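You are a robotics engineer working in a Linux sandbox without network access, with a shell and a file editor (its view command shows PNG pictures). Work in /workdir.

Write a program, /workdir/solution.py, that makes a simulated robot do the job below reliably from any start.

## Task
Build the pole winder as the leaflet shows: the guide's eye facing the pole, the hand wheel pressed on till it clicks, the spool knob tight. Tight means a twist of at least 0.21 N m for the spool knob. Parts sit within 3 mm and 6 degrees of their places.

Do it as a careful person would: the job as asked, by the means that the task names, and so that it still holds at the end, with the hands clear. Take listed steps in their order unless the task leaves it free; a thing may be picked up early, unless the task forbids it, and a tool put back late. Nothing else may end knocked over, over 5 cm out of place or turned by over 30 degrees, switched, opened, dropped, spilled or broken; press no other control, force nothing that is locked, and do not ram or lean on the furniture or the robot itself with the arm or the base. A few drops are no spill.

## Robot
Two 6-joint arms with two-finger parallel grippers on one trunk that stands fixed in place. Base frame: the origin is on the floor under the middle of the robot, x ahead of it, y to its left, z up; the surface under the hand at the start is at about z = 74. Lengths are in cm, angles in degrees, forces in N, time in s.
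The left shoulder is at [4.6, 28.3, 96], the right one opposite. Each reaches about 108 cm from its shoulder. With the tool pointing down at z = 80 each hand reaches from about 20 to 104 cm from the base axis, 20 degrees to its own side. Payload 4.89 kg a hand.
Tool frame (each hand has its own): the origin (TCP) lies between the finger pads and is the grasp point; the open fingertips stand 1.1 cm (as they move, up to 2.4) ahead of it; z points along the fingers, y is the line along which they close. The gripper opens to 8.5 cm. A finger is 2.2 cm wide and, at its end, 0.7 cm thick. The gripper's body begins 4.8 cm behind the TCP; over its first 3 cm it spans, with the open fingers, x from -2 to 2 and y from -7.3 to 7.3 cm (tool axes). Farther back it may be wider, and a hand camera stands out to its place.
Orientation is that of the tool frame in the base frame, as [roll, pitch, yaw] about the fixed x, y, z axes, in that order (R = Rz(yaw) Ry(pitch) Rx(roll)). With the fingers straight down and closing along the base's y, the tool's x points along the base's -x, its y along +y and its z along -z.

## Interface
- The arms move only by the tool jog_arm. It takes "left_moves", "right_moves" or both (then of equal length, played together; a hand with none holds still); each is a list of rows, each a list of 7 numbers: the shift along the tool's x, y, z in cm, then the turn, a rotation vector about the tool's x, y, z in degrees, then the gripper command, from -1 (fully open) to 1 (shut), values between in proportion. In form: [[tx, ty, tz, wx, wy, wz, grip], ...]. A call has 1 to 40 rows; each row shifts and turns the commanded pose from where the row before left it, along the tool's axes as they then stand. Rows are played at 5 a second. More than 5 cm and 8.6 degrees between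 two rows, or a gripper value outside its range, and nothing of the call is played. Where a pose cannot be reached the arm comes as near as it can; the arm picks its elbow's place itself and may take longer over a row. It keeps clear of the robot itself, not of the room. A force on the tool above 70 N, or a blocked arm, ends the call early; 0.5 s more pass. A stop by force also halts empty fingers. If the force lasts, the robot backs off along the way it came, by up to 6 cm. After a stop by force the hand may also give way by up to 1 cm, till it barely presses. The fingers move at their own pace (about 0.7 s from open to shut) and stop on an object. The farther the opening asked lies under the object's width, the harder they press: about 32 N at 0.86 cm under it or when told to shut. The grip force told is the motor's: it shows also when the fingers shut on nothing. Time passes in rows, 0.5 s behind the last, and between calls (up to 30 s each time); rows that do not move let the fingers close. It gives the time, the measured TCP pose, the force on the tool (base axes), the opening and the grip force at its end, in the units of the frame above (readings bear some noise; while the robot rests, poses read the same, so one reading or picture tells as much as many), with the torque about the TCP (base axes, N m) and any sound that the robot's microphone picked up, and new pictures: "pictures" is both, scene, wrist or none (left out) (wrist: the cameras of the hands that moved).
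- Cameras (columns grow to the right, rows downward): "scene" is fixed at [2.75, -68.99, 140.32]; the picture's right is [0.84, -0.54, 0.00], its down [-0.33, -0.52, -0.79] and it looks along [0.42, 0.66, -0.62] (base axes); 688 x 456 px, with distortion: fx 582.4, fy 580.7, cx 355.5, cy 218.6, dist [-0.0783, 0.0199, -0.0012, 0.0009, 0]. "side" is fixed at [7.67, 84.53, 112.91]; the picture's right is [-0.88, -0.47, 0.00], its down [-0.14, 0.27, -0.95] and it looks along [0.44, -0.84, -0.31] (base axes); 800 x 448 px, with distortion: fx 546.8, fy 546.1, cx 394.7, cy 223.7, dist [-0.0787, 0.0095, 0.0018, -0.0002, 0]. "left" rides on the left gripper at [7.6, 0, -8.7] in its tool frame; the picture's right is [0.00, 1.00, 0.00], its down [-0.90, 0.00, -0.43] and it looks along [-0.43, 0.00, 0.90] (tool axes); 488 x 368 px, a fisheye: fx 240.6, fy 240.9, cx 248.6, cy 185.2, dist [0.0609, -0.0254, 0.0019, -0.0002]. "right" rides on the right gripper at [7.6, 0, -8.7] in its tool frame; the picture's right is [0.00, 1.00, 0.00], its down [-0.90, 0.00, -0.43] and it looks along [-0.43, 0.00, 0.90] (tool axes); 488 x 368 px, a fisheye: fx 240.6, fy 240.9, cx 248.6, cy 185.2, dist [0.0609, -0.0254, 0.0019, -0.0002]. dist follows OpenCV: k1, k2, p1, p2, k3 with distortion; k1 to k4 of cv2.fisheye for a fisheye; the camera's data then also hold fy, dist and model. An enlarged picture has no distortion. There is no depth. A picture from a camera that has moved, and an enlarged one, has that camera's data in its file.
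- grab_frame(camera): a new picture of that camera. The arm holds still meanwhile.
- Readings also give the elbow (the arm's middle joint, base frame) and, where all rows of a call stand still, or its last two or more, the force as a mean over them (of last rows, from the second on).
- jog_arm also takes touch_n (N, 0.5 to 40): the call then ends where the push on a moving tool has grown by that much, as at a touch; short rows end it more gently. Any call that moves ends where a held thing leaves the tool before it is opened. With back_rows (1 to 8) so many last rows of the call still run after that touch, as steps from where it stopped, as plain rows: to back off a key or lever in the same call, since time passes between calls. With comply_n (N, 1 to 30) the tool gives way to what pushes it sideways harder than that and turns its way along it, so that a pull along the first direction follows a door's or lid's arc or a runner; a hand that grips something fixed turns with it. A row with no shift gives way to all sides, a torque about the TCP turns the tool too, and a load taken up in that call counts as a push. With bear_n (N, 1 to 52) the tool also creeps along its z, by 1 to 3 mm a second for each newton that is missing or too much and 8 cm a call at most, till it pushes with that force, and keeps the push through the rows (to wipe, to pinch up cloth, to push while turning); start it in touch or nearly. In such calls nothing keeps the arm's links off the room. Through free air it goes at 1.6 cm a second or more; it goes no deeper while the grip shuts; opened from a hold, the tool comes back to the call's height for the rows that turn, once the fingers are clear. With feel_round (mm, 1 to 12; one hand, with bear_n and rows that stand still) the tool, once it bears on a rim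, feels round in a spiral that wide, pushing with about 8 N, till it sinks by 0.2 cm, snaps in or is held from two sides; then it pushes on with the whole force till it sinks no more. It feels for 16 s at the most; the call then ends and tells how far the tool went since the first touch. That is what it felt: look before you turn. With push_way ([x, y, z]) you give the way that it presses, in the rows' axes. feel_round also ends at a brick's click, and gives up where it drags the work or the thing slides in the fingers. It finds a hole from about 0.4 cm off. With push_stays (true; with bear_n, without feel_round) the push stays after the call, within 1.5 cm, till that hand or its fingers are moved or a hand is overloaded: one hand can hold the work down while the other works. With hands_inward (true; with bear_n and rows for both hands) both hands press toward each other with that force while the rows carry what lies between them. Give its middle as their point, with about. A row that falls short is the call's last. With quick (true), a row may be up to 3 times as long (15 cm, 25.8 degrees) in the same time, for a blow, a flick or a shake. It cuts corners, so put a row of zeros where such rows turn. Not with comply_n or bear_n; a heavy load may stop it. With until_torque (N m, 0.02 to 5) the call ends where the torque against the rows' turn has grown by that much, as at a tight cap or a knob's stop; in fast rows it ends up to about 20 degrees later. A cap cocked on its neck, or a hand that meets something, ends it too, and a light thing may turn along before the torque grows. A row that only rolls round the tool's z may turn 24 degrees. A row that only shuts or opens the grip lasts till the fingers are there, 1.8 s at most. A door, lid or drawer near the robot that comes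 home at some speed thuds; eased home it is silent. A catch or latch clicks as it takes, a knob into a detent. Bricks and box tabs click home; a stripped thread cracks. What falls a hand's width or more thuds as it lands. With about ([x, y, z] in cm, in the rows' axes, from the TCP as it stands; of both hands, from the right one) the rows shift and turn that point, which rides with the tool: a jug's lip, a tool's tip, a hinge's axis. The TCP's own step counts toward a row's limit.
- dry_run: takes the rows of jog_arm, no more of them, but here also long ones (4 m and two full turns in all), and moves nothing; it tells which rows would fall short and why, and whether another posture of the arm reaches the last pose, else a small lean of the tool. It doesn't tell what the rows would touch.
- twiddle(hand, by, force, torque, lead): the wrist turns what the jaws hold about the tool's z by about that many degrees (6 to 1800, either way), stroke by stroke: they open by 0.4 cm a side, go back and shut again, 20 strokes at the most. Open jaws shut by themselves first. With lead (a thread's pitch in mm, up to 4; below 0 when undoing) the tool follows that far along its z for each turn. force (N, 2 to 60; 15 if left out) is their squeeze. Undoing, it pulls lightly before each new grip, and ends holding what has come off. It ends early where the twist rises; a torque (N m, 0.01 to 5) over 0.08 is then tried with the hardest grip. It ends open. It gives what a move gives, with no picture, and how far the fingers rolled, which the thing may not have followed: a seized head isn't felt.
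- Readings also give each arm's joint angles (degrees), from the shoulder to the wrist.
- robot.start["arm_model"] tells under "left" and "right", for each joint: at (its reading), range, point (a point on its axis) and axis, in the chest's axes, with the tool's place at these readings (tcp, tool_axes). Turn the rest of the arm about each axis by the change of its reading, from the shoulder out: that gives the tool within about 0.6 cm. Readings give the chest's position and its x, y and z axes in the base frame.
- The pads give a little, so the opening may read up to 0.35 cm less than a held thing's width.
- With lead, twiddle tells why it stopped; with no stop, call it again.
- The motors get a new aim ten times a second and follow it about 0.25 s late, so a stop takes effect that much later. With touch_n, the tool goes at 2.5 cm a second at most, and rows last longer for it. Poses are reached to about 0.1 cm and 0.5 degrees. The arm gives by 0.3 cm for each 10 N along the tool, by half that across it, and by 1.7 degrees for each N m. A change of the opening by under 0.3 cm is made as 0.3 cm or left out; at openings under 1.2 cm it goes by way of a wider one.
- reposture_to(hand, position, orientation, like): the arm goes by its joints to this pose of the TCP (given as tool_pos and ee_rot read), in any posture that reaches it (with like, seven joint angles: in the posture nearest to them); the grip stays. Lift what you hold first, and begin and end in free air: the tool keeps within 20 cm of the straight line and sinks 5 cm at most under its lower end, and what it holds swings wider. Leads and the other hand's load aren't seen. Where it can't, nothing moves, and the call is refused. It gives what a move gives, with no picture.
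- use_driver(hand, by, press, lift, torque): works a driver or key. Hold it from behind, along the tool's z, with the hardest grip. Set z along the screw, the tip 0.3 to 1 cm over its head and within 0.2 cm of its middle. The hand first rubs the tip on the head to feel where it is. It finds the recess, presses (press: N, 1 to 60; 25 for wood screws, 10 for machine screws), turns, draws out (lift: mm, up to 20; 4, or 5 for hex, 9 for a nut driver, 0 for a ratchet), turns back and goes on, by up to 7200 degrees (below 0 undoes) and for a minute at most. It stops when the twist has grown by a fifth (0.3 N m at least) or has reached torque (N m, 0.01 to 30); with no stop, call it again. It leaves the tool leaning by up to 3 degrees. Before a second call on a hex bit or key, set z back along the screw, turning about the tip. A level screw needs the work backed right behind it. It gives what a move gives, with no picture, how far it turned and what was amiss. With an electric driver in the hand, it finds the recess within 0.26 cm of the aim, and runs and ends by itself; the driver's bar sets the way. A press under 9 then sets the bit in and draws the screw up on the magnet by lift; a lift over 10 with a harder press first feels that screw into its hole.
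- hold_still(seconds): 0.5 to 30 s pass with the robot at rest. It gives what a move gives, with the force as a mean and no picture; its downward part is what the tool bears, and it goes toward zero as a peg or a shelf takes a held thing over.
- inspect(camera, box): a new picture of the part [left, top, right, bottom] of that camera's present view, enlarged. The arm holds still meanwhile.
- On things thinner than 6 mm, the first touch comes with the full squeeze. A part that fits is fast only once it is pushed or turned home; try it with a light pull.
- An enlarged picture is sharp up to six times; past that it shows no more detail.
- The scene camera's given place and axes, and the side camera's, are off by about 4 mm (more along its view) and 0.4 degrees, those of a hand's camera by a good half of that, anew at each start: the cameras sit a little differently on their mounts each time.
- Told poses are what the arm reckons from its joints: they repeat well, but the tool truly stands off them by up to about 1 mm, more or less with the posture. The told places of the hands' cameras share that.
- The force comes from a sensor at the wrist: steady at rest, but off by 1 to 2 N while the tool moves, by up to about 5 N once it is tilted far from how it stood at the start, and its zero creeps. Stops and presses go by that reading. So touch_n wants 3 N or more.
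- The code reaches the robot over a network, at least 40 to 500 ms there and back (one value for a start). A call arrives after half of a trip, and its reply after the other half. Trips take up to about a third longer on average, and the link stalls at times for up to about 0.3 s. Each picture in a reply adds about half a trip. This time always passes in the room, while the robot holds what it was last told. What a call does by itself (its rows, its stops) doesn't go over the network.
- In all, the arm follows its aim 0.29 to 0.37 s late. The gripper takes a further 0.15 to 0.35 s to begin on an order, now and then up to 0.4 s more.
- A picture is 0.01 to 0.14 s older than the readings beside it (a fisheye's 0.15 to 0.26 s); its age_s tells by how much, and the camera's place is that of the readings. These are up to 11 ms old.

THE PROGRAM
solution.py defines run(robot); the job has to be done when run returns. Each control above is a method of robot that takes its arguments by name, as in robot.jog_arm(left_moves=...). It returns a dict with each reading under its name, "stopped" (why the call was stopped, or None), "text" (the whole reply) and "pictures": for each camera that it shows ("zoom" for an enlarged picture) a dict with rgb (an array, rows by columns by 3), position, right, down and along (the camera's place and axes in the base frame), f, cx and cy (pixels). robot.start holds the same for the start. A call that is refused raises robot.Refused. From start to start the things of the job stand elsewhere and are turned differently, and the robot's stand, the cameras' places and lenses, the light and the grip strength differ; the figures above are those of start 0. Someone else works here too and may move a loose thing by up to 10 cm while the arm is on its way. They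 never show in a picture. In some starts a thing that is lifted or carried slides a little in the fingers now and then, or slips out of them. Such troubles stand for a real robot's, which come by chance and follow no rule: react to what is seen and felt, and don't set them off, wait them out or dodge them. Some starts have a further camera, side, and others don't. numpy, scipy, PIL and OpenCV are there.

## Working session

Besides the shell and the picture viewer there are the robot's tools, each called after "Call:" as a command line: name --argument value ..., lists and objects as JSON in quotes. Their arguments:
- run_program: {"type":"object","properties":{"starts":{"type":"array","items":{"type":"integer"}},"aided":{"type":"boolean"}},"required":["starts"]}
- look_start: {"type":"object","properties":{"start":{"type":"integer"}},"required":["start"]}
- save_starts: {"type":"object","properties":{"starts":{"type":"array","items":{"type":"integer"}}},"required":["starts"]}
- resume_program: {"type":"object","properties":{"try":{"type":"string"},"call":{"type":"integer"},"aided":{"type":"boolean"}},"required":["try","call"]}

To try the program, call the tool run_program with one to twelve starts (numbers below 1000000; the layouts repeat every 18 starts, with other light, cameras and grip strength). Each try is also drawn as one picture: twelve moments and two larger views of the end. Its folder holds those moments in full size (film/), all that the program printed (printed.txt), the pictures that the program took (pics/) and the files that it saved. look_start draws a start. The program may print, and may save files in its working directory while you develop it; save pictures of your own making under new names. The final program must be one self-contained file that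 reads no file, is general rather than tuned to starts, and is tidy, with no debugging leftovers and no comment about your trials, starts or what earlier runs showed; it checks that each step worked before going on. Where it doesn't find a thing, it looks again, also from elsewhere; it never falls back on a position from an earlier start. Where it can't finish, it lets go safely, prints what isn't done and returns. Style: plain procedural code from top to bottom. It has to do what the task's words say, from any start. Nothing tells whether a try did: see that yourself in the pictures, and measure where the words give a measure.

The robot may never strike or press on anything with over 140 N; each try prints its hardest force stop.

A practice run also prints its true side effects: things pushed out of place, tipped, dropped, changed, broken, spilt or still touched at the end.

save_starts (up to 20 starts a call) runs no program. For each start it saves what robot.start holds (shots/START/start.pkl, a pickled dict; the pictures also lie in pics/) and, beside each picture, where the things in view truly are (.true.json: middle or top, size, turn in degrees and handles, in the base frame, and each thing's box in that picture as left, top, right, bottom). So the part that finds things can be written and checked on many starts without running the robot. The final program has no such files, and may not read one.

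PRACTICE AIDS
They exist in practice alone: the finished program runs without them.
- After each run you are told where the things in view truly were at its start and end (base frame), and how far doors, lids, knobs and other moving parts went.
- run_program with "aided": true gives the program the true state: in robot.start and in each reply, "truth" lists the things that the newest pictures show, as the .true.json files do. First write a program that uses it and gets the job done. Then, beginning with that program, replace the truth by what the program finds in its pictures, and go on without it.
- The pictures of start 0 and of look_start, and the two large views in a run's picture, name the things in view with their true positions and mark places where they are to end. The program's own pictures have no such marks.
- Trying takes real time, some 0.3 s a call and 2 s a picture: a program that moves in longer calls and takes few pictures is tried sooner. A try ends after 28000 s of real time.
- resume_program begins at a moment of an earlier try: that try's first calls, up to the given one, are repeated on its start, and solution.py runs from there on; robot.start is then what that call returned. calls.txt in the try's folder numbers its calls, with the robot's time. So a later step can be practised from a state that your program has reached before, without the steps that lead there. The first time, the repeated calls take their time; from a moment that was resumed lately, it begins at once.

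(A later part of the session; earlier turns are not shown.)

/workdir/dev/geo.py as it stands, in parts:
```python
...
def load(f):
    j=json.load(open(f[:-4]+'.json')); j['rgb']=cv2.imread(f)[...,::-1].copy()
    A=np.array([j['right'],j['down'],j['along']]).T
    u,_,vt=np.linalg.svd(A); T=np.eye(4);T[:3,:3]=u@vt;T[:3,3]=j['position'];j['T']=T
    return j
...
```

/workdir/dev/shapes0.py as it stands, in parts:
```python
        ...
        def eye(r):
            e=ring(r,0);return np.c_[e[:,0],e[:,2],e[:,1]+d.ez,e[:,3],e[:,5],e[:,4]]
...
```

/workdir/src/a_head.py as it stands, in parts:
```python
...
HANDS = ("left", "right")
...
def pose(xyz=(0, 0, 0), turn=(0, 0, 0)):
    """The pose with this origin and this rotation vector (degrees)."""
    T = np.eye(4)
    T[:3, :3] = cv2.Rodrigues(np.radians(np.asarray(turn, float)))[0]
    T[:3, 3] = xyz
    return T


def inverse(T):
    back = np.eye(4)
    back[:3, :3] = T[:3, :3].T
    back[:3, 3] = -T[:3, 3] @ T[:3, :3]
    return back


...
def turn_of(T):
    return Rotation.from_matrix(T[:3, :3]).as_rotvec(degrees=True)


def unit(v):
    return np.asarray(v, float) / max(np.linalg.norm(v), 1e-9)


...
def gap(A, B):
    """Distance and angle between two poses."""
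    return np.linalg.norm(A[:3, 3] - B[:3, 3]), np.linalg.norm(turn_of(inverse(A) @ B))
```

View /tmp/m.png

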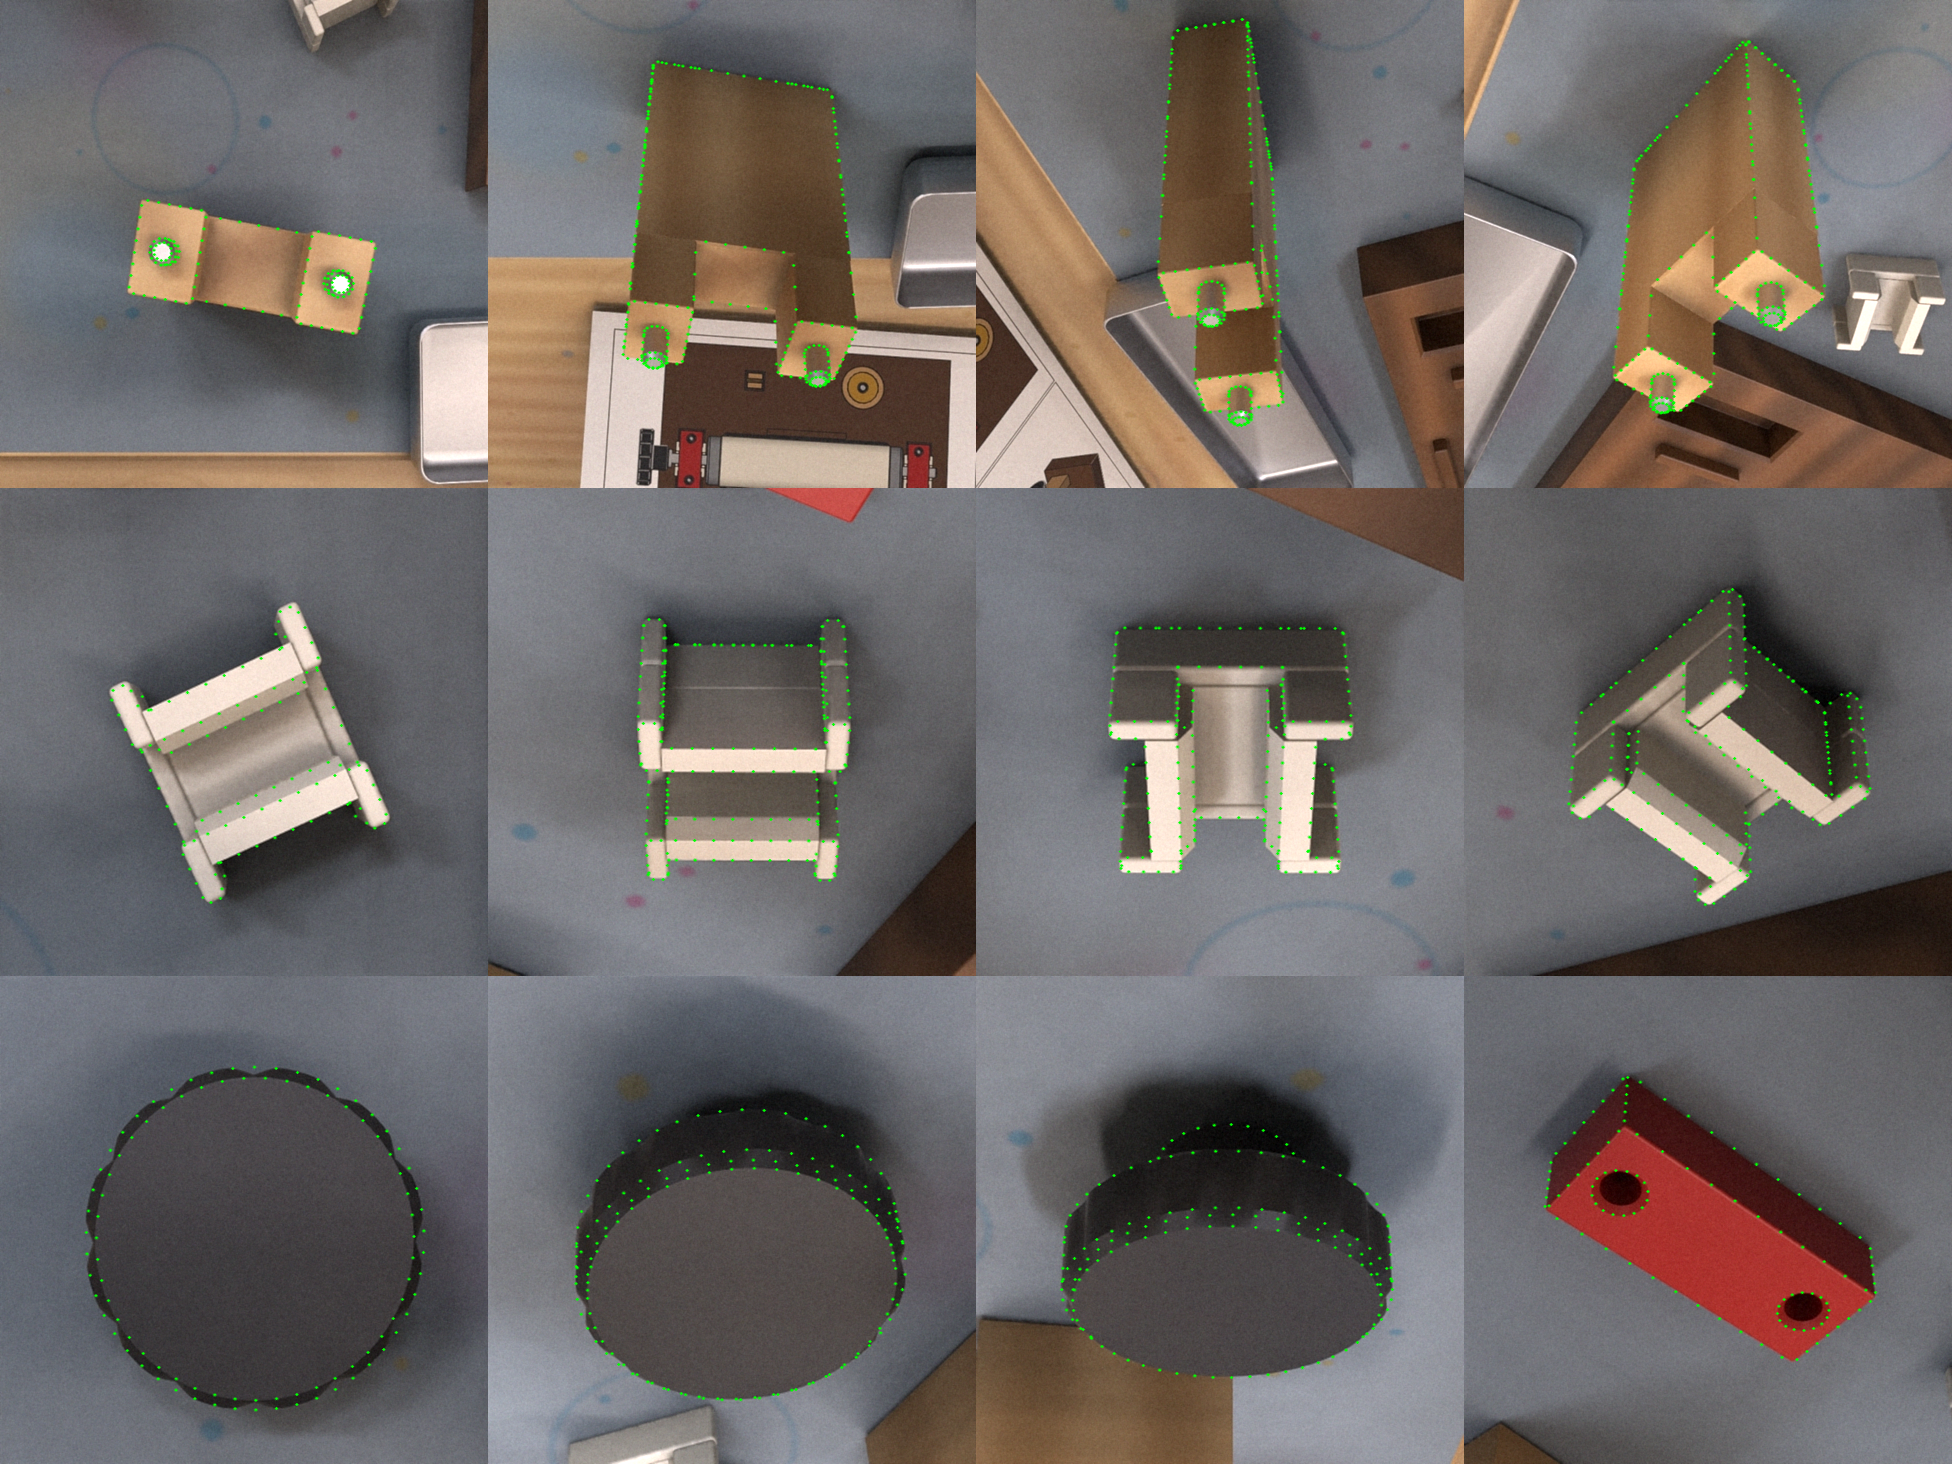

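View /tmp/m2.png

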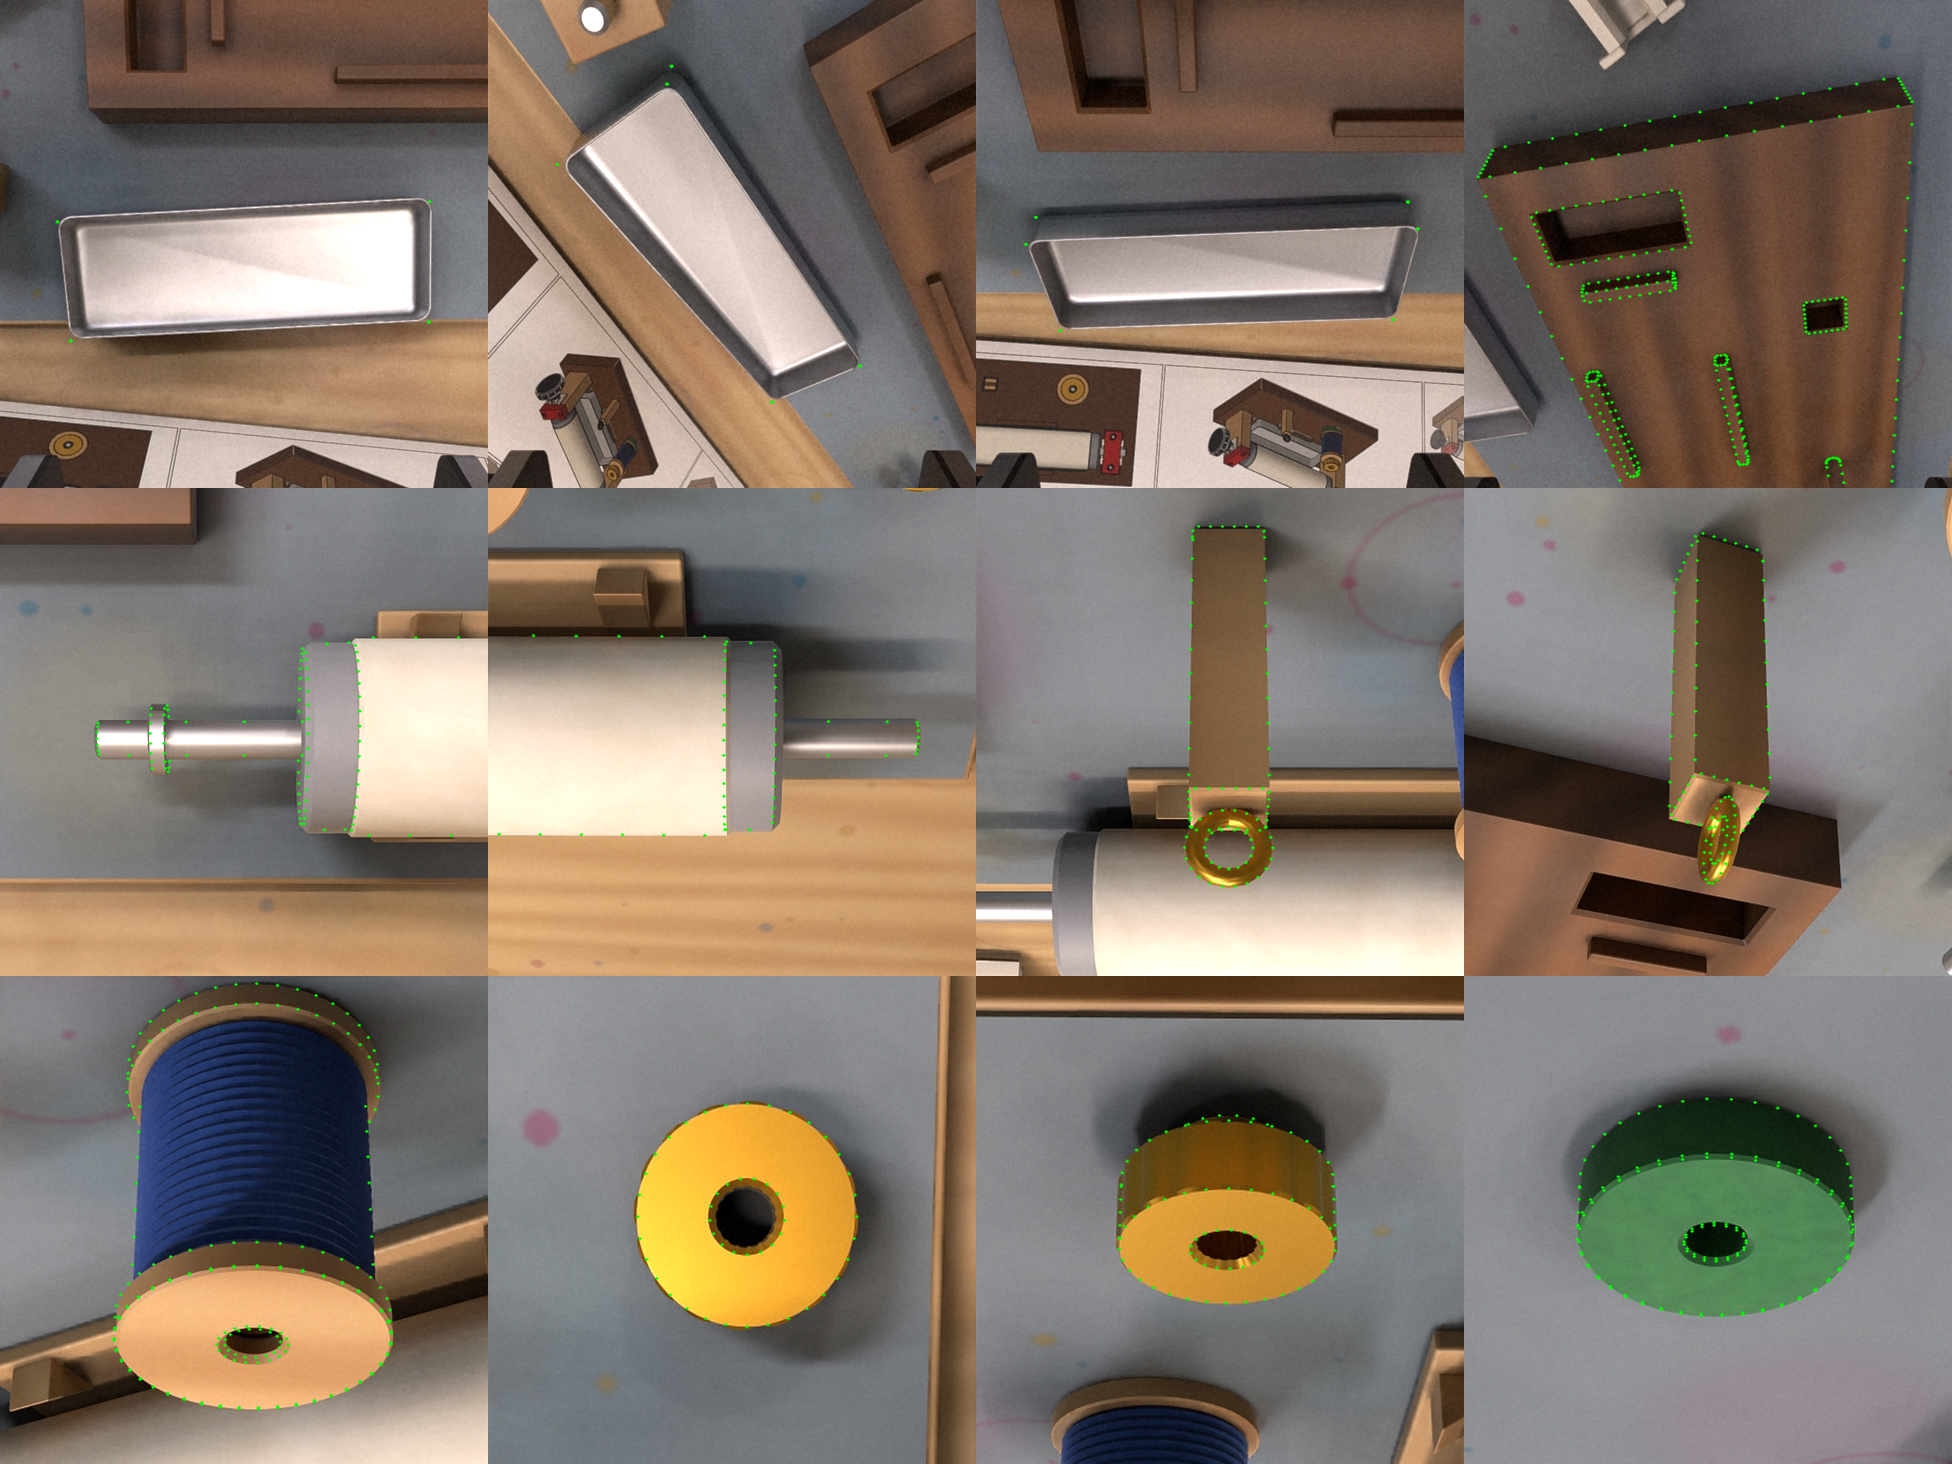

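```bash
cd /workdir
python3 - <<'EOF'
import pickle,json,glob,numpy as np
for s in range(18):
    d=pickle.load(open(f'shots/{s}/start.pkl','rb'));m=d['arm_model']['left'];p=np.array(m['point']);n=np.array(m['axis'][1])
    perp=lambda v:np.linalg.norm(v-(v@n)*n)
    th={}
    for f in glob.glob(f'shots/{s}/pics/*.true.json'):
        for t in json.load(open(f))['things']: th[(t['name'],tuple(t['centre']))]=t
    if s<3:print(p[0],np.round([(p[6]-p[0])@n,perp(p[3]-p[1]),perp(p[4]-p[3]),(p[6]-p[5])@m['axis'][5],(m['tcp']-p[5])@-np.array(m['axis'][6])],2))
    print(s,[(t['name'],t['size'],t['tilt'],t['foot_top_z']) for t in th.values() if (t['tilt'] not in (0,) and 'pole' not in t['name']) or (s in(1,3) and 'board' in t['name'])], {k:(v['f'],v['cx']) for k,v in d['pictures'].items() if k=='left'} if s<3 else '')
EOF
cat > src/b_shapes.py <<'EOF'
# ---------------------------------------------------------------- the shapes of the parts
# A solid is a row: middle (3), half sizes (3), 1 for a rod along z or 0 for a box, colour.
# An edge point is a row: place (3), direction (3). A part's origin is the middle of its foot.

WALNUT, BEECH, WHITE, RED, STEEL, BLACK, GREEN, BLUE, BRASS, SLATE = range(10)


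def box(colour, x, y, z):
    """A box; each side is a range, or a half size about zero."""
    spans = [(-side, side) if np.isscalar(side) else side for side in (x, y, z)]
    return [*np.mean(spans, axis=1), *np.ptp(spans, axis=1) / 2, 0, colour]


def rod(colour, radius, z, x=0, y=0):
    return [x, y, np.mean(z), radius, radius, np.ptp(z) / 2, 1, colour]


def line(a, b):
    a, b = np.array(a, float), np.array(b, float)
    length = np.linalg.norm(b - a)
    count = int(min(length / 0.27, 4 * length ** 0.5 + 2)) + 1
    share = (np.arange(count)[:, None] + 0.5) / count
    return np.hstack([a + share * (b - a), np.tile(unit(b - a), (count, 1))])


def ring(radius, z, x=0, y=0):
    a = np.linspace(0, 2 * np.pi, 4 * int(2.5 + 4 * radius), endpoint=False)
    return np.column_stack([x + radius * np.cos(a), y + radius * np.sin(a), z + 0 * a, -np.sin(a), np.cos(a), 0 * a])


def frame(x, y, z, half_x, half_y, corner=0.0):
    """A level rectangle, with its rounded corners left out."""
    along_x = [line((x - half_x + corner, y + s * half_y, z), (x + half_x - corner, y + s * half_y, z)) for s in SIDES]
    along_y = [line((x + s * half_x, y - half_y + corner, z), (x + s * half_x, y + half_y - corner, z)) for s in SIDES]
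    return np.vstack(along_x + along_y)


def distance(points, solids):
    """How far each point is from the nearest solid; below zero inside one."""
    off = points[:, None] - solids[:, :3]
    out = np.abs(off) - solids[:, 3:6]
    is_rod = solids[:, 6] > 0
    out[:, is_rod, 0] = np.linalg.norm(off[:, is_rod, :2], axis=2) - solids[is_rod, 3]
    out[:, is_rod, 1] = -1e3
    return (np.linalg.norm(np.maximum(out, 0), axis=2) + np.minimum(out.max(2), 0)).min(1)


def creases(solids):
    """The edge points of the solids taken as one body."""
    edges = []
    for *middle, hx, hy, hz, is_rod, _ in solids:
        if is_rod:
            rims = np.vstack([ring(hx, middle[2] + s * hz, *middle[:2]) for s in SIDES])
            edges.append(np.hstack([rims, np.cross(rims[:, 3:], Z)]))
            continue
        for k in range(3):
            u, v, w = np.roll(np.diag([hx, hy, hz]), k, axis=0)
            four = np.vstack([line(middle + i * v + j * w - u, middle + i * v + j * w + u) for i, j in CORNERS])
            edges.append(np.hstack([four, np.tile(unit(v), (len(four), 1))]))
    edges = np.vstack(edges)
    first, second = edges[:, 6:], np.cross(edges[:, 3:6], edges[:, 6:])
    filled = sum(distance(edges[:, :3] + 0.03 * (i * first + j * second), solids) < 0 for i, j in CORNERS)
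    edges = edges[filled % 2 == 1, :6]
    return edges[np.unique(np.round(edges[:, :3] / 0.2 + 0.13), axis=0, return_index=True)[1]]


def skin(solids):
    """Points spread over the solids' faces, each with its colour."""
    spots = []
    for *middle, hx, hy, hz, is_rod, colour in solids:
        half = np.array([hx, hy, hz])
        if is_rod:
            local = [ring(hx, z)[::3, :3] for z in np.linspace(-hz, hz, int(hz) + 3)[1:-1]]
            local += [ring(0.65 * hx, s * hz)[::3, :3] for s in SIDES]
        else:
            ticks = [np.linspace(-h, h, int(2 * h ** 0.5) + 3)[1:-1] for h in half]
            local = [np.stack(np.meshgrid(*ticks[:k], [s * half[k]], *ticks[k + 1:]), -1).reshape(-1, 3)
                     for k in range(3) for s in SIDES]
        points = np.vstack(local) + middle
        spots.append(np.column_stack([points, np.full(len(points), colour)]))
    spots = np.vstack(spots)
    return spots[distance(spots[:, :3], solids) > -0.01]


def shape_of(solids, marks=(), edges=None, spin=180, rests=()):
    """spin: the turn about z that leaves the shape as it was (0: any); rests: how it may lie when it has fallen."""
    solids = np.array(solids, float)
    low, high = (solids[:, :3] - solids[:, 3:6]).min(0), (solids[:, :3] + solids[:, 3:6]).max(0)
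    return dict(solids=solids, edges=np.vstack([creases(solids) if edges is None else edges, *marks]),
                skin=skin(solids), middle=(low + high) / 2, size=high - low, spin=spin, rests=rests)


SIDES = (-1, 1)
CORNERS = [(i, j) for i in SIDES for j in SIDES]
ON_BACK, ON_SIDE, OVER = (0, 90, 0), (90, 0, 0), (180, 0, 0)

# In the base's frame the pole runs along x, with the hand wheel toward +x.
BASE_TOP, SOCKET_FLOOR, POST_TOP = 2.5, 0.5, 9.9
POLE_LINE, UPRIGHT_AT = 3.6, 11.5
GUIDE_AT, POST_AT = (5.5, -4.6), (-5.5, -4.6)
NOTCH, PRONG_TOP, SHAFT_SEAT, COLLAR, SHAFT_END = 7.5, 9.85, 1.5, 13.6, 15.0

SHAPES = {
    "base": shape_of(
        [box(WALNUT, 14.5, 8, (0, BASE_TOP)), rod(STEEL, 0.39, (BASE_TOP, POST_TOP - 0.1), *POST_AT),
         *[box(WALNUT, 3.95, (POLE_LINE + s * 2.92, POLE_LINE + s * 3.46), (BASE_TOP, 3.18)) for s in SIDES],
         *[box(WALNUT, (s * 8.62, s * 9.14), (POLE_LINE - 2, POLE_LINE + 2), (BASE_TOP, 3.18)) for s in SIDES]],
        [*[frame(s * UPRIGHT_AT, POLE_LINE, BASE_TOP, 1.29, 2.99) for s in SIDES],
         frame(*GUIDE_AT, BASE_TOP, 0.97, 0.97), ring(0.3, POST_TOP, *POST_AT)], spin=360),
    "upright": shape_of(
        [box(BEECH, 1.1, 2.8, (0, NOTCH)), *[box(BEECH, 1.1, (s * 1.27, s * 2.8), (NOTCH, PRONG_TOP)) for s in SIDES],
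         *[rod(STEEL, 0.3, (PRONG_TOP, 10.67), 0, s * 2.05) for s in SIDES]],
        [ring(0.2, 10.77, 0, s * 2.05) for s in SIDES], rests=(ON_BACK, ON_SIDE)),
    "pan": shape_of(
        [box(STEEL, 8.5, 2.8, (0, 0.1)), *[box(STEEL, 8.5, (s * 2.7, s * 2.8), (0, 2)) for s in SIDES],
         *[box(STEEL, (s * 8.4, s * 8.5), 2.8, (0, 2)) for s in SIDES]],
        edges=np.vstack([frame(0, 0, 2, 8.5, 2.8, 0.6), frame(0, 0, 0, 8.5, 2.8, 0.6)]), rests=(OVER,)),
    "bearing": shape_of(
        [box(WHITE, 1.47, 1.2, (0, 0.95)), *[box(WHITE, 1.16, (s * 0.54, s * 1.2), (0.95, 1.93)) for s in SIDES],
         *[box(WHITE, 1.16, (s * 0.75, s * 1.2), (1.93, 2.18)) for s in SIDES],
         *[box(WHITE, (i * 1.16, i * 1.47), (j * 0.76, j * 1.69), (0, 2.18)) for i, j in CORNERS]],
        rests=(ON_BACK, ON_SIDE, OVER)),
    "pole": shape_of(
        [rod(WHITE, 2.5, (-8.58, 8.58)), rod(STEEL, 2.38, (-9.76, 9.76)), rod(STEEL, 0.48, (9.76, SHAFT_END)),
         rod(STEEL, 0.48, (-13.48, -9.76)), rod(STEEL, 0.89, (13.22, COLLAR))], spin=0, rests=(ON_BACK,)),
    "keeper": shape_of(
        [box(RED, 1.1, 2.8, (0, 1.4))], [ring(0.46, z, 0, s * 2.05) for s in SIDES for z in (0, 1.4)],
        rests=(ON_BACK, ON_SIDE)),
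    "wheel": shape_of(
        [rod(BLACK, 2.78, (1.66, 2.7)), rod(BLACK, 1.22, (0, 1.66))], [ring(2.61, 2.88)], spin=0, rests=(OVER,)),
    "pad": shape_of([rod(GREEN, 2, (0, 0.97))], [ring(0.5, z) for z in (0, 0.97)], spin=0, rests=(ON_BACK,)),
    "spool": shape_of(
        [rod(BEECH, 2.2, (0, 0.45)), rod(BLUE, 1.97, (0.45, 5.03)), rod(BEECH, 2.2, (5.03, 5.47))],
        [ring(0.57, z) for z in (0, 5.47)], spin=0, rests=(ON_BACK,)),
    "knob": shape_of(
        [rod(BRASS, 1.57, (0.6, 1.7)), rod(BRASS, 0.9, (0, 0.6))], [ring(0.53, z) for z in (0, 1.7)],
        spin=0, rests=(OVER, ON_BACK)),
    "guide": shape_of(
        [box(BEECH, 0.8, 0.8, (0, 6.95))],
        [ring(radius, 0)[:, [0, 2, 1, 3, 5, 4]] + [0, 0, 7.83, 0, 0, 0] for radius in (0.49, 0.9)],
        rests=(ON_BACK, ON_SIDE)),
}


EOF
cat > src/d_arm.py <<'EOF'
# ---------------------------------------------------------------- the arms' geometry

SHOULDER = np.array([6.0, 42.0, 96.0])
UPPER_ARM, FOREARM, WRIST_ASIDE, WRIST_LINK, TOOL_LENGTH = 42.5, 39.2, 13.35, 10.0, 24.2
JOINT_LOW = np.array([-100, -85, 8, -60, 22, -168])
JOINT_HIGH = np.array([110, 105, 158, 265, 158, 168])
WIDE_OPEN = 8.5


def side_of(hand):
    return 1 if hand == "left" else -1


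def joints_for(hand, tools):
    """Joint angles for a stack of tool poses, elbow up; nan where the arm is too short."""
    side = side_of(hand)
    way = tools[:, :3, 2]
    wrist = tools[:, :3, 3] - TOOL_LENGTH * way - SHOULDER * [1, side, 1]
    with np.errstate(invalid="ignore", divide="ignore"):
        heading = np.arctan2(wrist[:, 1], wrist[:, 0]) + side * np.arcsin(WRIST_ASIDE / np.hypot(*wrist[:, :2].T))
        ahead = np.column_stack([np.cos(heading), np.sin(heading), 0 * heading])
        aside = np.cross(Z, ahead)
        link = np.cross(way, aside)
        link /= np.linalg.norm(link, axis=1, keepdims=True)
        out, up = ((wrist - WRIST_LINK * link) * ahead).sum(1), (wrist - WRIST_LINK * link)[:, 2]
        elbow = np.arccos((out ** 2 + up ** 2 - UPPER_ARM ** 2 - FOREARM ** 2) / (2 * UPPER_ARM * FOREARM))
        lift = np.arctan2(out, up) - np.arctan2(FOREARM * np.sin(elbow), UPPER_ARM + FOREARM * np.cos(elbow))
        pitch = np.arctan2(link[:, 2], (link * ahead).sum(1))
        swing = np.arccos(np.clip(-side * (way * aside).sum(1), -1, 1))
        roll = np.arctan2(-side * (tools[:, :3, 1] * link).sum(1), -(tools[:, :3, 0] * link).sum(1))
    return np.degrees(np.column_stack([-side * heading, lift, elbow, lift + elbow + pitch, swing, roll]))


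def arm_at(hand, joints):
    """For a stack of joint angles: the tool poses, and balls (x, y, z, radius) that cover the arm's links."""
    side = side_of(hand)
    heading, lift, elbow, bend, swing, roll = np.radians(joints).T[:, :, None]
    ahead = np.cos(heading) * X - side * np.sin(heading) * Y
    inward = -side * np.cross(Z, ahead)
    shoulder = SHOULDER * [1, side, 1] + 0 * ahead
    knee = shoulder + UPPER_ARM * (np.sin(lift) * ahead + np.cos(lift) * Z)
    cuff = knee + FOREARM * (np.sin(lift + elbow) * ahead + np.cos(lift + elbow) * Z)
    link = np.cos(bend - lift - elbow) * ahead + np.sin(bend - lift - elbow) * Z
    wrist = cuff + WRIST_ASIDE * inward + WRIST_LINK * link
    way = np.cos(swing) * inward + side * np.sin(swing) * np.cross(link, inward)
    x = -np.cos(roll) * link + side * np.sin(roll) * np.cross(way, link)
    tools = np.tile(np.eye(4), (len(joints), 1, 1))
    tools[:, :3] = np.stack([x, np.cross(way, x), way, wrist + TOOL_LENGTH * way], axis=2)
    links = [(shoulder + 13.8 * inward, knee + 13.8 * inward, 6.5, 6), (knee, cuff, 5.5, 7),
             (cuff + 7 * inward, cuff + WRIST_ASIDE * inward, 5.5, 2), (wrist - 2 * way, wrist + 8 * way, 5, 3)]
    balls = [np.column_stack([a + share * (b - a), np.full(len(a), radius)])
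             for a, b, radius, count in links for share in np.linspace(0, 1, count)]
    return tools, np.stack(balls, axis=1)


def joint_room(joints):
    """Degrees to the nearest end of a joint's range; below zero out of reach."""
    return np.nan_to_num(np.minimum(joints - JOINT_LOW, JOINT_HIGH - joints).min(1), nan=-99)


def fingertip(width):
    """How far the fingertips stand ahead of the tool's origin at this opening."""
    return np.sqrt(5.75 ** 2 - (width / 2 - 0.565) ** 2) - 3.3


def finger_solids(width):
    tip, inner = fingertip(width), width / 2
    return np.array([solid for s in SIDES for solid in (
        box(BLACK, 1.15, (s * (inner + 0.02), s * (inner + 0.8)), (tip - 3.8, tip + 0.05)),
        box(BLACK, 1.0, (s * (inner + 0.5), s * (inner + 1.7)), (tip - 3.8, tip - 1.6)),
        box(BLACK, 2.0, (s * (inner + 0.1), s * (inner + 3.3)), (-9, tip - 3.8)))] + [box(BLACK, 3, 4, (-14, -6))])


def hand_balls(width):
    """Balls (x, y, z, radius; tool frame) that cover the gripper and its camera."""
    tip, inner = fingertip(width), width / 2
    balls = [(0, 0, -10, 4), (0, 0, -13.5, 4.3), (8.3, 0, -10.2, 2.6), (5.5, 0, -12, 2), (0, 0, -7, 2.1)]
    for s in SIDES:
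        balls += [(x, s * (inner + 0.37), tip - back, 0.37) for x in (-0.78, 0, 0.78) for back in (0.32, 1.1, 2.2, 3.3)]
        for x in (-0.7, 0.7):
            balls += [(x, s * (inner + 1), tip - 2.8, 0.7), (x, s * (inner + 1.9), tip - 5, 1.3),
                      (x, s * (inner / 2 + 3.6), -7.5, 1.6), (x, s * (inner / 2 + 1.6), -5.8, 1.3)]
    return np.array(balls, float)


EOF
cat > /tmp/a.py <<'EOF'
import pickle
for f in 'a_head b_shapes c_fit d_arm'.split(): exec(open(f'src/{f}.py').read())
np.set_printoptions(precision=2,suppress=True)
for k,s in SHAPES.items(): print(k,len(s['edges']),len(s['skin']),end='; ')
print()
for h,p,e,q in (('right',[39.08,-42.62,96.05],[-179.9,20.2,-109.7],[-40.9,-25.0,136.7,104.2,71.2,-112.4]),('left',[47.21,30.82,97.78],[180,25,100],[-18.4,-11.0,127.3,112.6,65.0,-99.3]),('left',[67.7,22.08,104.79],[180,-.1,-179.8],[6,20.5,79.5,99.9,90,6.1])):
    T=np.eye(4);T[:3,:3]=Rotation.from_euler('xyz',e,degrees=True).as_matrix();T[:3,3]=p
    j=joints_for(h,T[None]);print(j,q,np.abs(arm_at(h,j)[0][0]-T).max())
EOF
python3 /tmp/a.py
```

```text
[ 6. 42.  0.] [-13.4   42.5   39.2   10.    24.21]
0 [] {'left': (240.6, 248.6)}
[ 6. 42.  0.] [-13.4   42.5   39.2   10.    24.21]
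1 [('felt brake pad', [4.0, 4.0, 1.0], 18, [73.7, 76.4]), ('winder board', [86.0, 30.0, 0.9], 0, [74.0, 74.9])] {'left': (240.6, 248.6)}
[ 6. 42.  0.] [-13.4  42.5  39.2  10.   24.2]
2 [] {'left': (240.6, 248.6)}
3 [('winder board', [86.0, 30.0, 0.9], 0, [74.0, 74.9])] 
4 [] 
5 [('felt brake pad', [4.0, 4.0, 1.0], 18, [73.9, 76.3])] 
6 [] 
7 [] 
8 [] 
9 [('felt brake pad', [4.0, 4.0, 1.0], 25, [73.8, 76.7]), ('spool knob', [3.2, 3.2, 1.7], 45, [73.3, 77.2])] 
10 [] 
11 [] 
12 [] 
13 [('felt brake pad', [4.0, 4.0, 1.0], 26, [73.6, 77.0])] 
14 [('felt brake pad', [4.0, 4.0, 1.0], 22, [73.7, 76.7])] 
15 [] 
16 [('felt brake pad', [4.0, 4.0, 1.0], 28, [73.7, 76.9]), ('spool knob', [3.2, 3.2, 1.7], 34, [73.4, 77.0])] 
17 [] 
base 642 356; upright 300 188; pan 116 252; bearing 328 214; pole 304 232; keeper 166 52; wheel 208 66; pad 112 34; spool 288 136; knob 144 47; guide 140 40; 
[[ -40.83  -24.97  136.63  104.2    71.17 -112.35]] [-40.9, -25.0, 136.7, 104.2, 71.2, -112.4] 1.4210854715202004e-14
[[-18.17 -10.85 127.15 112.51  65.27 -99.  ]] [-18.4, -11.0, 127.3, 112.6, 65.0, -99.3] 1.4210854715202004e-14
[[ 6.01 20.5  79.49 99.89 89.99  6.21]] [6, 20.5, 79.5, 99.9, 90, 6.1] 4.263256414560601e-14
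```

```bash
cd /workdir; cat > src/e_move.py <<'EOF'
# ---------------------------------------------------------------- talking to the robot

link = {}       # "robot": the robot itself
reading = {}    # its newest readings
order = {}      # hand -> the gripper command in force


def call(control, **arguments):
    reply = getattr(link["robot"], control)(**arguments)
    reading.update(reply)
    return reply


def tool(hand):
    T = pose(reading[hand + "_tool_pos"])
    T[:3, :3] = Rotation.from_euler("xyz", reading[hand + "_ee_rot"], degrees=True).as_matrix()
    return T


def opening(hand):
    return reading[hand + "_width"]


def between(A, B, share):
    """The pose this share of the way from A to B."""
    T = A @ pose(turn=share * turn_of(inverse(A) @ B))
    T[:3, 3] = A[:3, 3] + share * (B[:3, 3] - A[:3, 3])
    return T


def rows_through(hand, poses, step):
    """Rows that lead the tool along the poses at an even pace of about step (cm a row), easing in and out."""
    poses = [tool(hand), *poses]
    legs = [gap(a, b) for a, b in zip(poses, poses[1:])]
    marks = np.cumsum([0] + [max(far / step, turn / min(8, 2.5 * step), 1e-6) for far, turn in legs])
    count = int(np.ceil(marks[-1]))
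    paces = np.array([0.3, 0.7] + [1.0] * (count - 2) + [0.7, 0.3] if count > 2 else [1.0] * count)
    rows, last = [], poses[0]
    for mark in np.cumsum(paces) / paces.sum() * marks[-1]:
        k = min(np.searchsorted(marks, mark), len(poses) - 1)
        here = between(poses[k - 1], poses[k], (mark - marks[k - 1]) / (marks[k] - marks[k - 1]))
        move = inverse(last) @ here
        rows.append([float(v) for v in (*move[:3, 3], *turn_of(move), order[hand])])
        last = here
    return rows


def play(hand, rows, **options):
    """Plays the rows; returns why they were stopped, or None."""
    for first in range(0, len(rows), 40):
        stopped = call("jog_arm", **{hand + "_moves": rows[first:first + 40]}, **options)["stopped"]
        if stopped:
            return stopped
    return None


def still(hand, count):
    return [[0.0] * 6 + [order[hand]]] * count


def set_opening(hand, width):
    order[hand] = float(np.clip(1 - 2 * width / WIDE_OPEN, -1, 1))
    return play(hand, still(hand, 5))


EOF
cat > dev/e4.py <<'EOF'
import pickle,time
def down(yaw,tilt=0): return pose(turn=(0,0,yaw))@pose(turn=(0,180-tilt,0))
CP=np.array([7.6,0,-8.7])
def aim(P,dist,yaw,tilt):
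    T=down(yaw,tilt-8);d=T[:3,:3]@np.array([-np.sin(np.radians(8)),0,np.cos(np.radians(8))])
    T[:3,3]=np.array(P)-dist*d-T[:3,:3]@CP;return T
def goj(h,T):
    q=joints_for(h,np.array([tool(h),T]))
    if joint_room(q[1:])[0]<0:return False
    st=play(h,rows_through(h,arm_at(h,np.linspace(q[0],q[1],12))[0][1:],4.5)+still(h,4))
    if st or gap(tool(h),T)[0]>.4:print('STOP',st,gap(tool(h),T),q)
    return True
def run(robot):
    link['robot']=robot;reading.update(robot.start);order.update(left=-1,right=-1)
    out=[];truth={}
    def tr(r):
        for t in r.get('truth',[]):truth[(t['name'],tuple(t['centre']))]=t
    tr(robot.start)
    def z(h,box,name):
        r=robot.inspect(camera=h,box=[int(b) for b in box]);tr(r)
        p=r['pictures']['zoom'];p['hand']=h;p['tool']=tool(h);p['name']=name;out.append(p)
    t0=time.time()
    for h in HANDS:play(h,rows_through(h,[pose((45,side_of(h)*42,112))@down(0)],4.5))
    for h in HANDS:
        s=side_of(h)
        for x,y,tilt in ((66,42,12),(38,42,6),(38,16,6),(66,16,12),(95,25,32)) if s>0 else ((66,-34,12),(38,-34,6),(38,-9,6),(66,-9,12),(92,-12,32)):
            if goj(h,aim((x,y,75),46/np.cos(np.radians(tilt)),0,tilt)):z(h,[141,4,356,219],'survey')
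            else:print('unreach',h,x,y)
        goj(h,pose((45,s*42,112))@down(0))
    b=[t for t in truth.values() if t['name']=='winder base'][0]
    for h in HANDS:
        s=side_of(h)
        for yaw,tilt in ((0,5),(-80*s,28),(0,35),(-140*s,20),(50*s,15)):
            if goj(h,aim((*b['centre'][:2],77.5),36,yaw,tilt)):z(h,[158,20,338,200],'calib')
            else:print('unreach',h,yaw,tilt)
        goj(h,pose((45,s*42,112))@down(0))
    pickle.dump((out,list(truth.values()),robot.start['pictures']),open('survey.pkl','wb'))
    print('took',time.time()-t0)
EOF
cat src/a_head.py src/b_shapes.py src/c_fit.py src/d_arm.py src/e_move.py dev/e4.py > solution.py
```

```text
(no output)
```

Call:
run_program --starts '[3,9,16]' --aided true

```text
start 3: the program ran to its end; ended at 103 s after 40 calls; force stops 0; side effects: none; picture: runs/008_start3/film.png
truly, at the start (base frame, cm): winder base middle [77.9, 3.4, 79.8], turned -135.0 degrees; drip pan middle [85.3, -8.9, 75.9], turned -135.0 degrees; upright middle [70.7, -16.7, 80.3], turned -160.0 degrees; bearing middle [65.7, -12.3, 76.0], turned -115.0 degrees; keeper middle [61.3, -7.7, 75.6], turned -62.0 degrees; upright middle [61.0, -19.3, 80.3], turned 77.0 degrees; bearing middle [58.7, -25.6, 76.0], turned -133.0 degrees; keeper middle [44.6, -22.5, 75.6], turned 30.0 degrees; wrapped pole middle [105.9, 12.5, 77.9], turned -45.0 degrees; felt brake pad middle [84.0, 26.6, 75.4], turned 117.0 degrees; twine spool middle [104.6, 33.5, 77.6], turned -20.0 degrees; twine guide middle [94.5, 18.6, 79.3], turned -135.0 degrees; hand wheel middle [52.2, -20.8, 76.3], turned 32.0 degrees; spool knob middle [97.6, 40.2, 75.7], turned -49.0 degrees; winder board middle [79.6, 1.7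, 74.4], turned -135.0 degrees
truly, at the end (base frame, cm): winder base middle [77.9, 3.4, 79.8], turned -135.0 degrees; drip pan middle [85.3, -8.9, 75.9], turned -135.0 degrees; upright middle [70.7, -16.7, 80.3], turned -160.0 degrees; bearing middle [65.7, -12.3, 76.0], turned -115.0 degrees; keeper middle [61.3, -7.7, 75.6], turned -62.0 degrees; upright middle [61.0, -19.3, 80.3], turned 77.0 degrees; bearing middle [58.7, -25.6, 76.0], turned -133.0 degrees; keeper middle [44.6, -22.5, 75.6], turned 30.0 degrees; wrapped pole middle [105.9, 12.5, 77.9], turned -45.0 degrees; felt brake pad middle [84.0, 26.6, 75.4], turned 117.0 degrees; twine spool middle [104.6, 33.5, 77.6], turned -20.0 degrees; twine guide middle [94.5, 18.6, 79.3], turned -135.0 degrees; hand wheel middle [52.2, -20.8, 76.3], turned 32.0 degrees; spool knob middle [97.6, 40.2, 75.7], turned -49.0 degrees
unreach left 0 5
unreach right 0 5
unreach right 140 20
took 68.33598375320435

start 9: the program ran to its end; ended at 100 s after 46 calls; force stops 0; side effects: none; picture: runs/008_start9/film.png
truly, at the start (base frame, cm): winder base middle [42.5, 1.0, 79.8], turned -90.0 degrees; drip pan middle [56.5, -2.5, 75.9], turned -90.0 degrees; upright middle [54.1, -16.3, 80.3], turned -155.0 degrees; bearing middle [51.9, -22.7, 76.0], turned -106.0 degrees; keeper middle [36.5, -20.0, 75.6], turned -90.0 degrees; upright middle [47.4, -33.5, 80.3], turned -147.0 degrees; bearing middle [35.5, -24.7, 76.0], turned 172.0 degrees; keeper middle [40.7, -28.2, 75.6], turned 6.0 degrees; wrapped pole middle [55.8, 27.3, 77.9], turned 0.0 degrees; felt brake pad middle [29.6, 18.0, 75.3], turned 166.0 degrees; twine spool middle [35.7, 34.3, 77.6], turned -173.0 degrees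; twine guide middle [43.5, 23.5, 79.3], turned -90.0 degrees; hand wheel middle [39.7, -36.1, 76.3], turned -5.0 degrees; spool knob middle [29.1, 37.1, 75.2], turned -20.0 degrees; pole rest middle [55.5, 28.0, 75.7], turned -90.0 degrees; winder leaflet middle [77.8, -4.2, 87.3], turned -94.0 degrees
truly, at the end (base frame, cm): winder base middle [42.5, 1.0, 79.8], turned -90.0 degrees; drip pan middle [56.5, -2.5, 75.9], turned -90.0 degrees; upright middle [54.1, -16.3, 80.3], turned -155.0 degrees; bearing middle [51.9, -22.7, 76.0], turned -106.0 degrees; keeper middle [36.5, -20.0, 75.6], turned -90.0 degrees; upright middle [47.4, -33.5, 80.3], turned -147.0 degrees; bearing middle [35.5, -24.7, 76.0], turned 172.0 degrees; keeper middle [40.7, -28.2, 75.6], turned 6.0 degrees; wrapped pole middle [55.8, 27.3, 77.9], turned 0.0 degrees; felt brake pad middle [29.6, 18.0, 75.3], turned 166.0 degrees; twine spool middle [35.7, 34.3, 77.6], turned -173.0 degrees; twine guide middle [43.5, 23.5, 79.3], turned -90.0 degrees; hand wheel middle [39.7, -36.1, 76.3], turned -5.0 degrees; spool knob middle [29.1, 37.1, 75.2], turned -20.0 degrees; pole rest middle [55.5, 28.0, 75.7], turned -90.0 degrees
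took 68.67805361747742

start 16: the program ran to its end; ended at 117 s after 46 calls; force stops 0; side effects: none; picture: runs/008_start16/film.png
truly, at the start (base frame, cm): winder base middle [38.2, 15.0, 79.8], turned 88.0 degrees; drip pan middle [51.4, 6.3, 75.9], turned -92.0 degrees; upright middle [38.1, -12.0, 80.3], turned -160.0 degrees; bearing middle [44.5, -9.0, 76.0], turned -24.0 degrees; keeper middle [30.9, -10.6, 75.6], turned -92.0 degrees; upright middle [49.2, -30.4, 80.3], turned -2.0 degrees; bearing middle [51.5, -15.9, 76.0], turned 73.0 degrees; keeper middle [35.6, -21.3, 75.6], turned 25.0 degrees; wrapped pole middle [51.6, 36.1, 77.9], turned -2.0 degrees; felt brake pad middle [25.0, 19.6, 75.3], turned -78.0 degrees; twine spool middle [37.5, 50.0, 77.6], turned 164.0 degrees; twine guide middle [39.2, 32.7, 79.3], turned -92.0 degrees; hand wheel middle [32.1, -30.6, 76.3], turned -93.0 degrees; spool knob middle [24.7, 36.8, 75.2], turned 19.0 degrees; winder leaflet middle [71.2, 21.1, 87.3], turned -98.0 degrees; winder board middle [40.0, 10.1, 74.4], turned -92.0 degrees
truly, at the end (base frame, cm): winder base middle [38.2, 15.0, 79.8], turned 88.0 degrees; drip pan middle [51.4, 6.3, 75.9], turned -92.0 degrees; upright middle [38.1, -12.0, 80.3], turned -160.0 degrees; bearing middle [44.5, -9.0, 76.0], turned -24.0 degrees; keeper middle [30.9, -10.6, 75.6], turned -92.0 degrees; upright middle [49.2, -30.4, 80.3], turned -2.0 degrees; bearing middle [51.5, -15.9, 76.0], turned 73.0 degrees; keeper middle [35.6, -21.3, 75.6], turned 25.0 degrees; wrapped pole middle [51.6, 36.1, 77.9], turned -2.0 degrees; felt brake pad middle [25.0, 19.6, 75.3], turned -78.0 degrees; twine spool middle [37.5, 50.0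, 77.6], turned 164.0 degrees; twine guide middle [39.2, 32.7, 79.3], turned -92.0 degrees; hand wheel middle [32.1, -30.6, 76.3], turned -93.0 degrees; spool knob middle [24.7, 36.8, 75.2], turned 19.0 degrees; pole rest middle [51.3, 36.8, 75.7], turned -92.0 degrees; winder leaflet middle [71.2, 21.1, 87.3], turned -98.0 degrees
took 76.41584157943726
```

```bash
cd /workdir; tail -n 8 runs/0{08,09,10}*/printed.txt
```

```text
==> runs/008_start16/printed.txt <==
took 76.41584157943726

==> runs/008_start3/printed.txt <==
unreach left 0 5
unreach right 0 5
unreach right 140 20
took 68.33598375320435

==> runs/008_start9/printed.txt <==
took 68.67805361747742tail: cannot open 'runs/009*/printed.txt' for reading: No such file or directory
tail: cannot open 'runs/010*/printed.txt' for reading: No such file or directory
```

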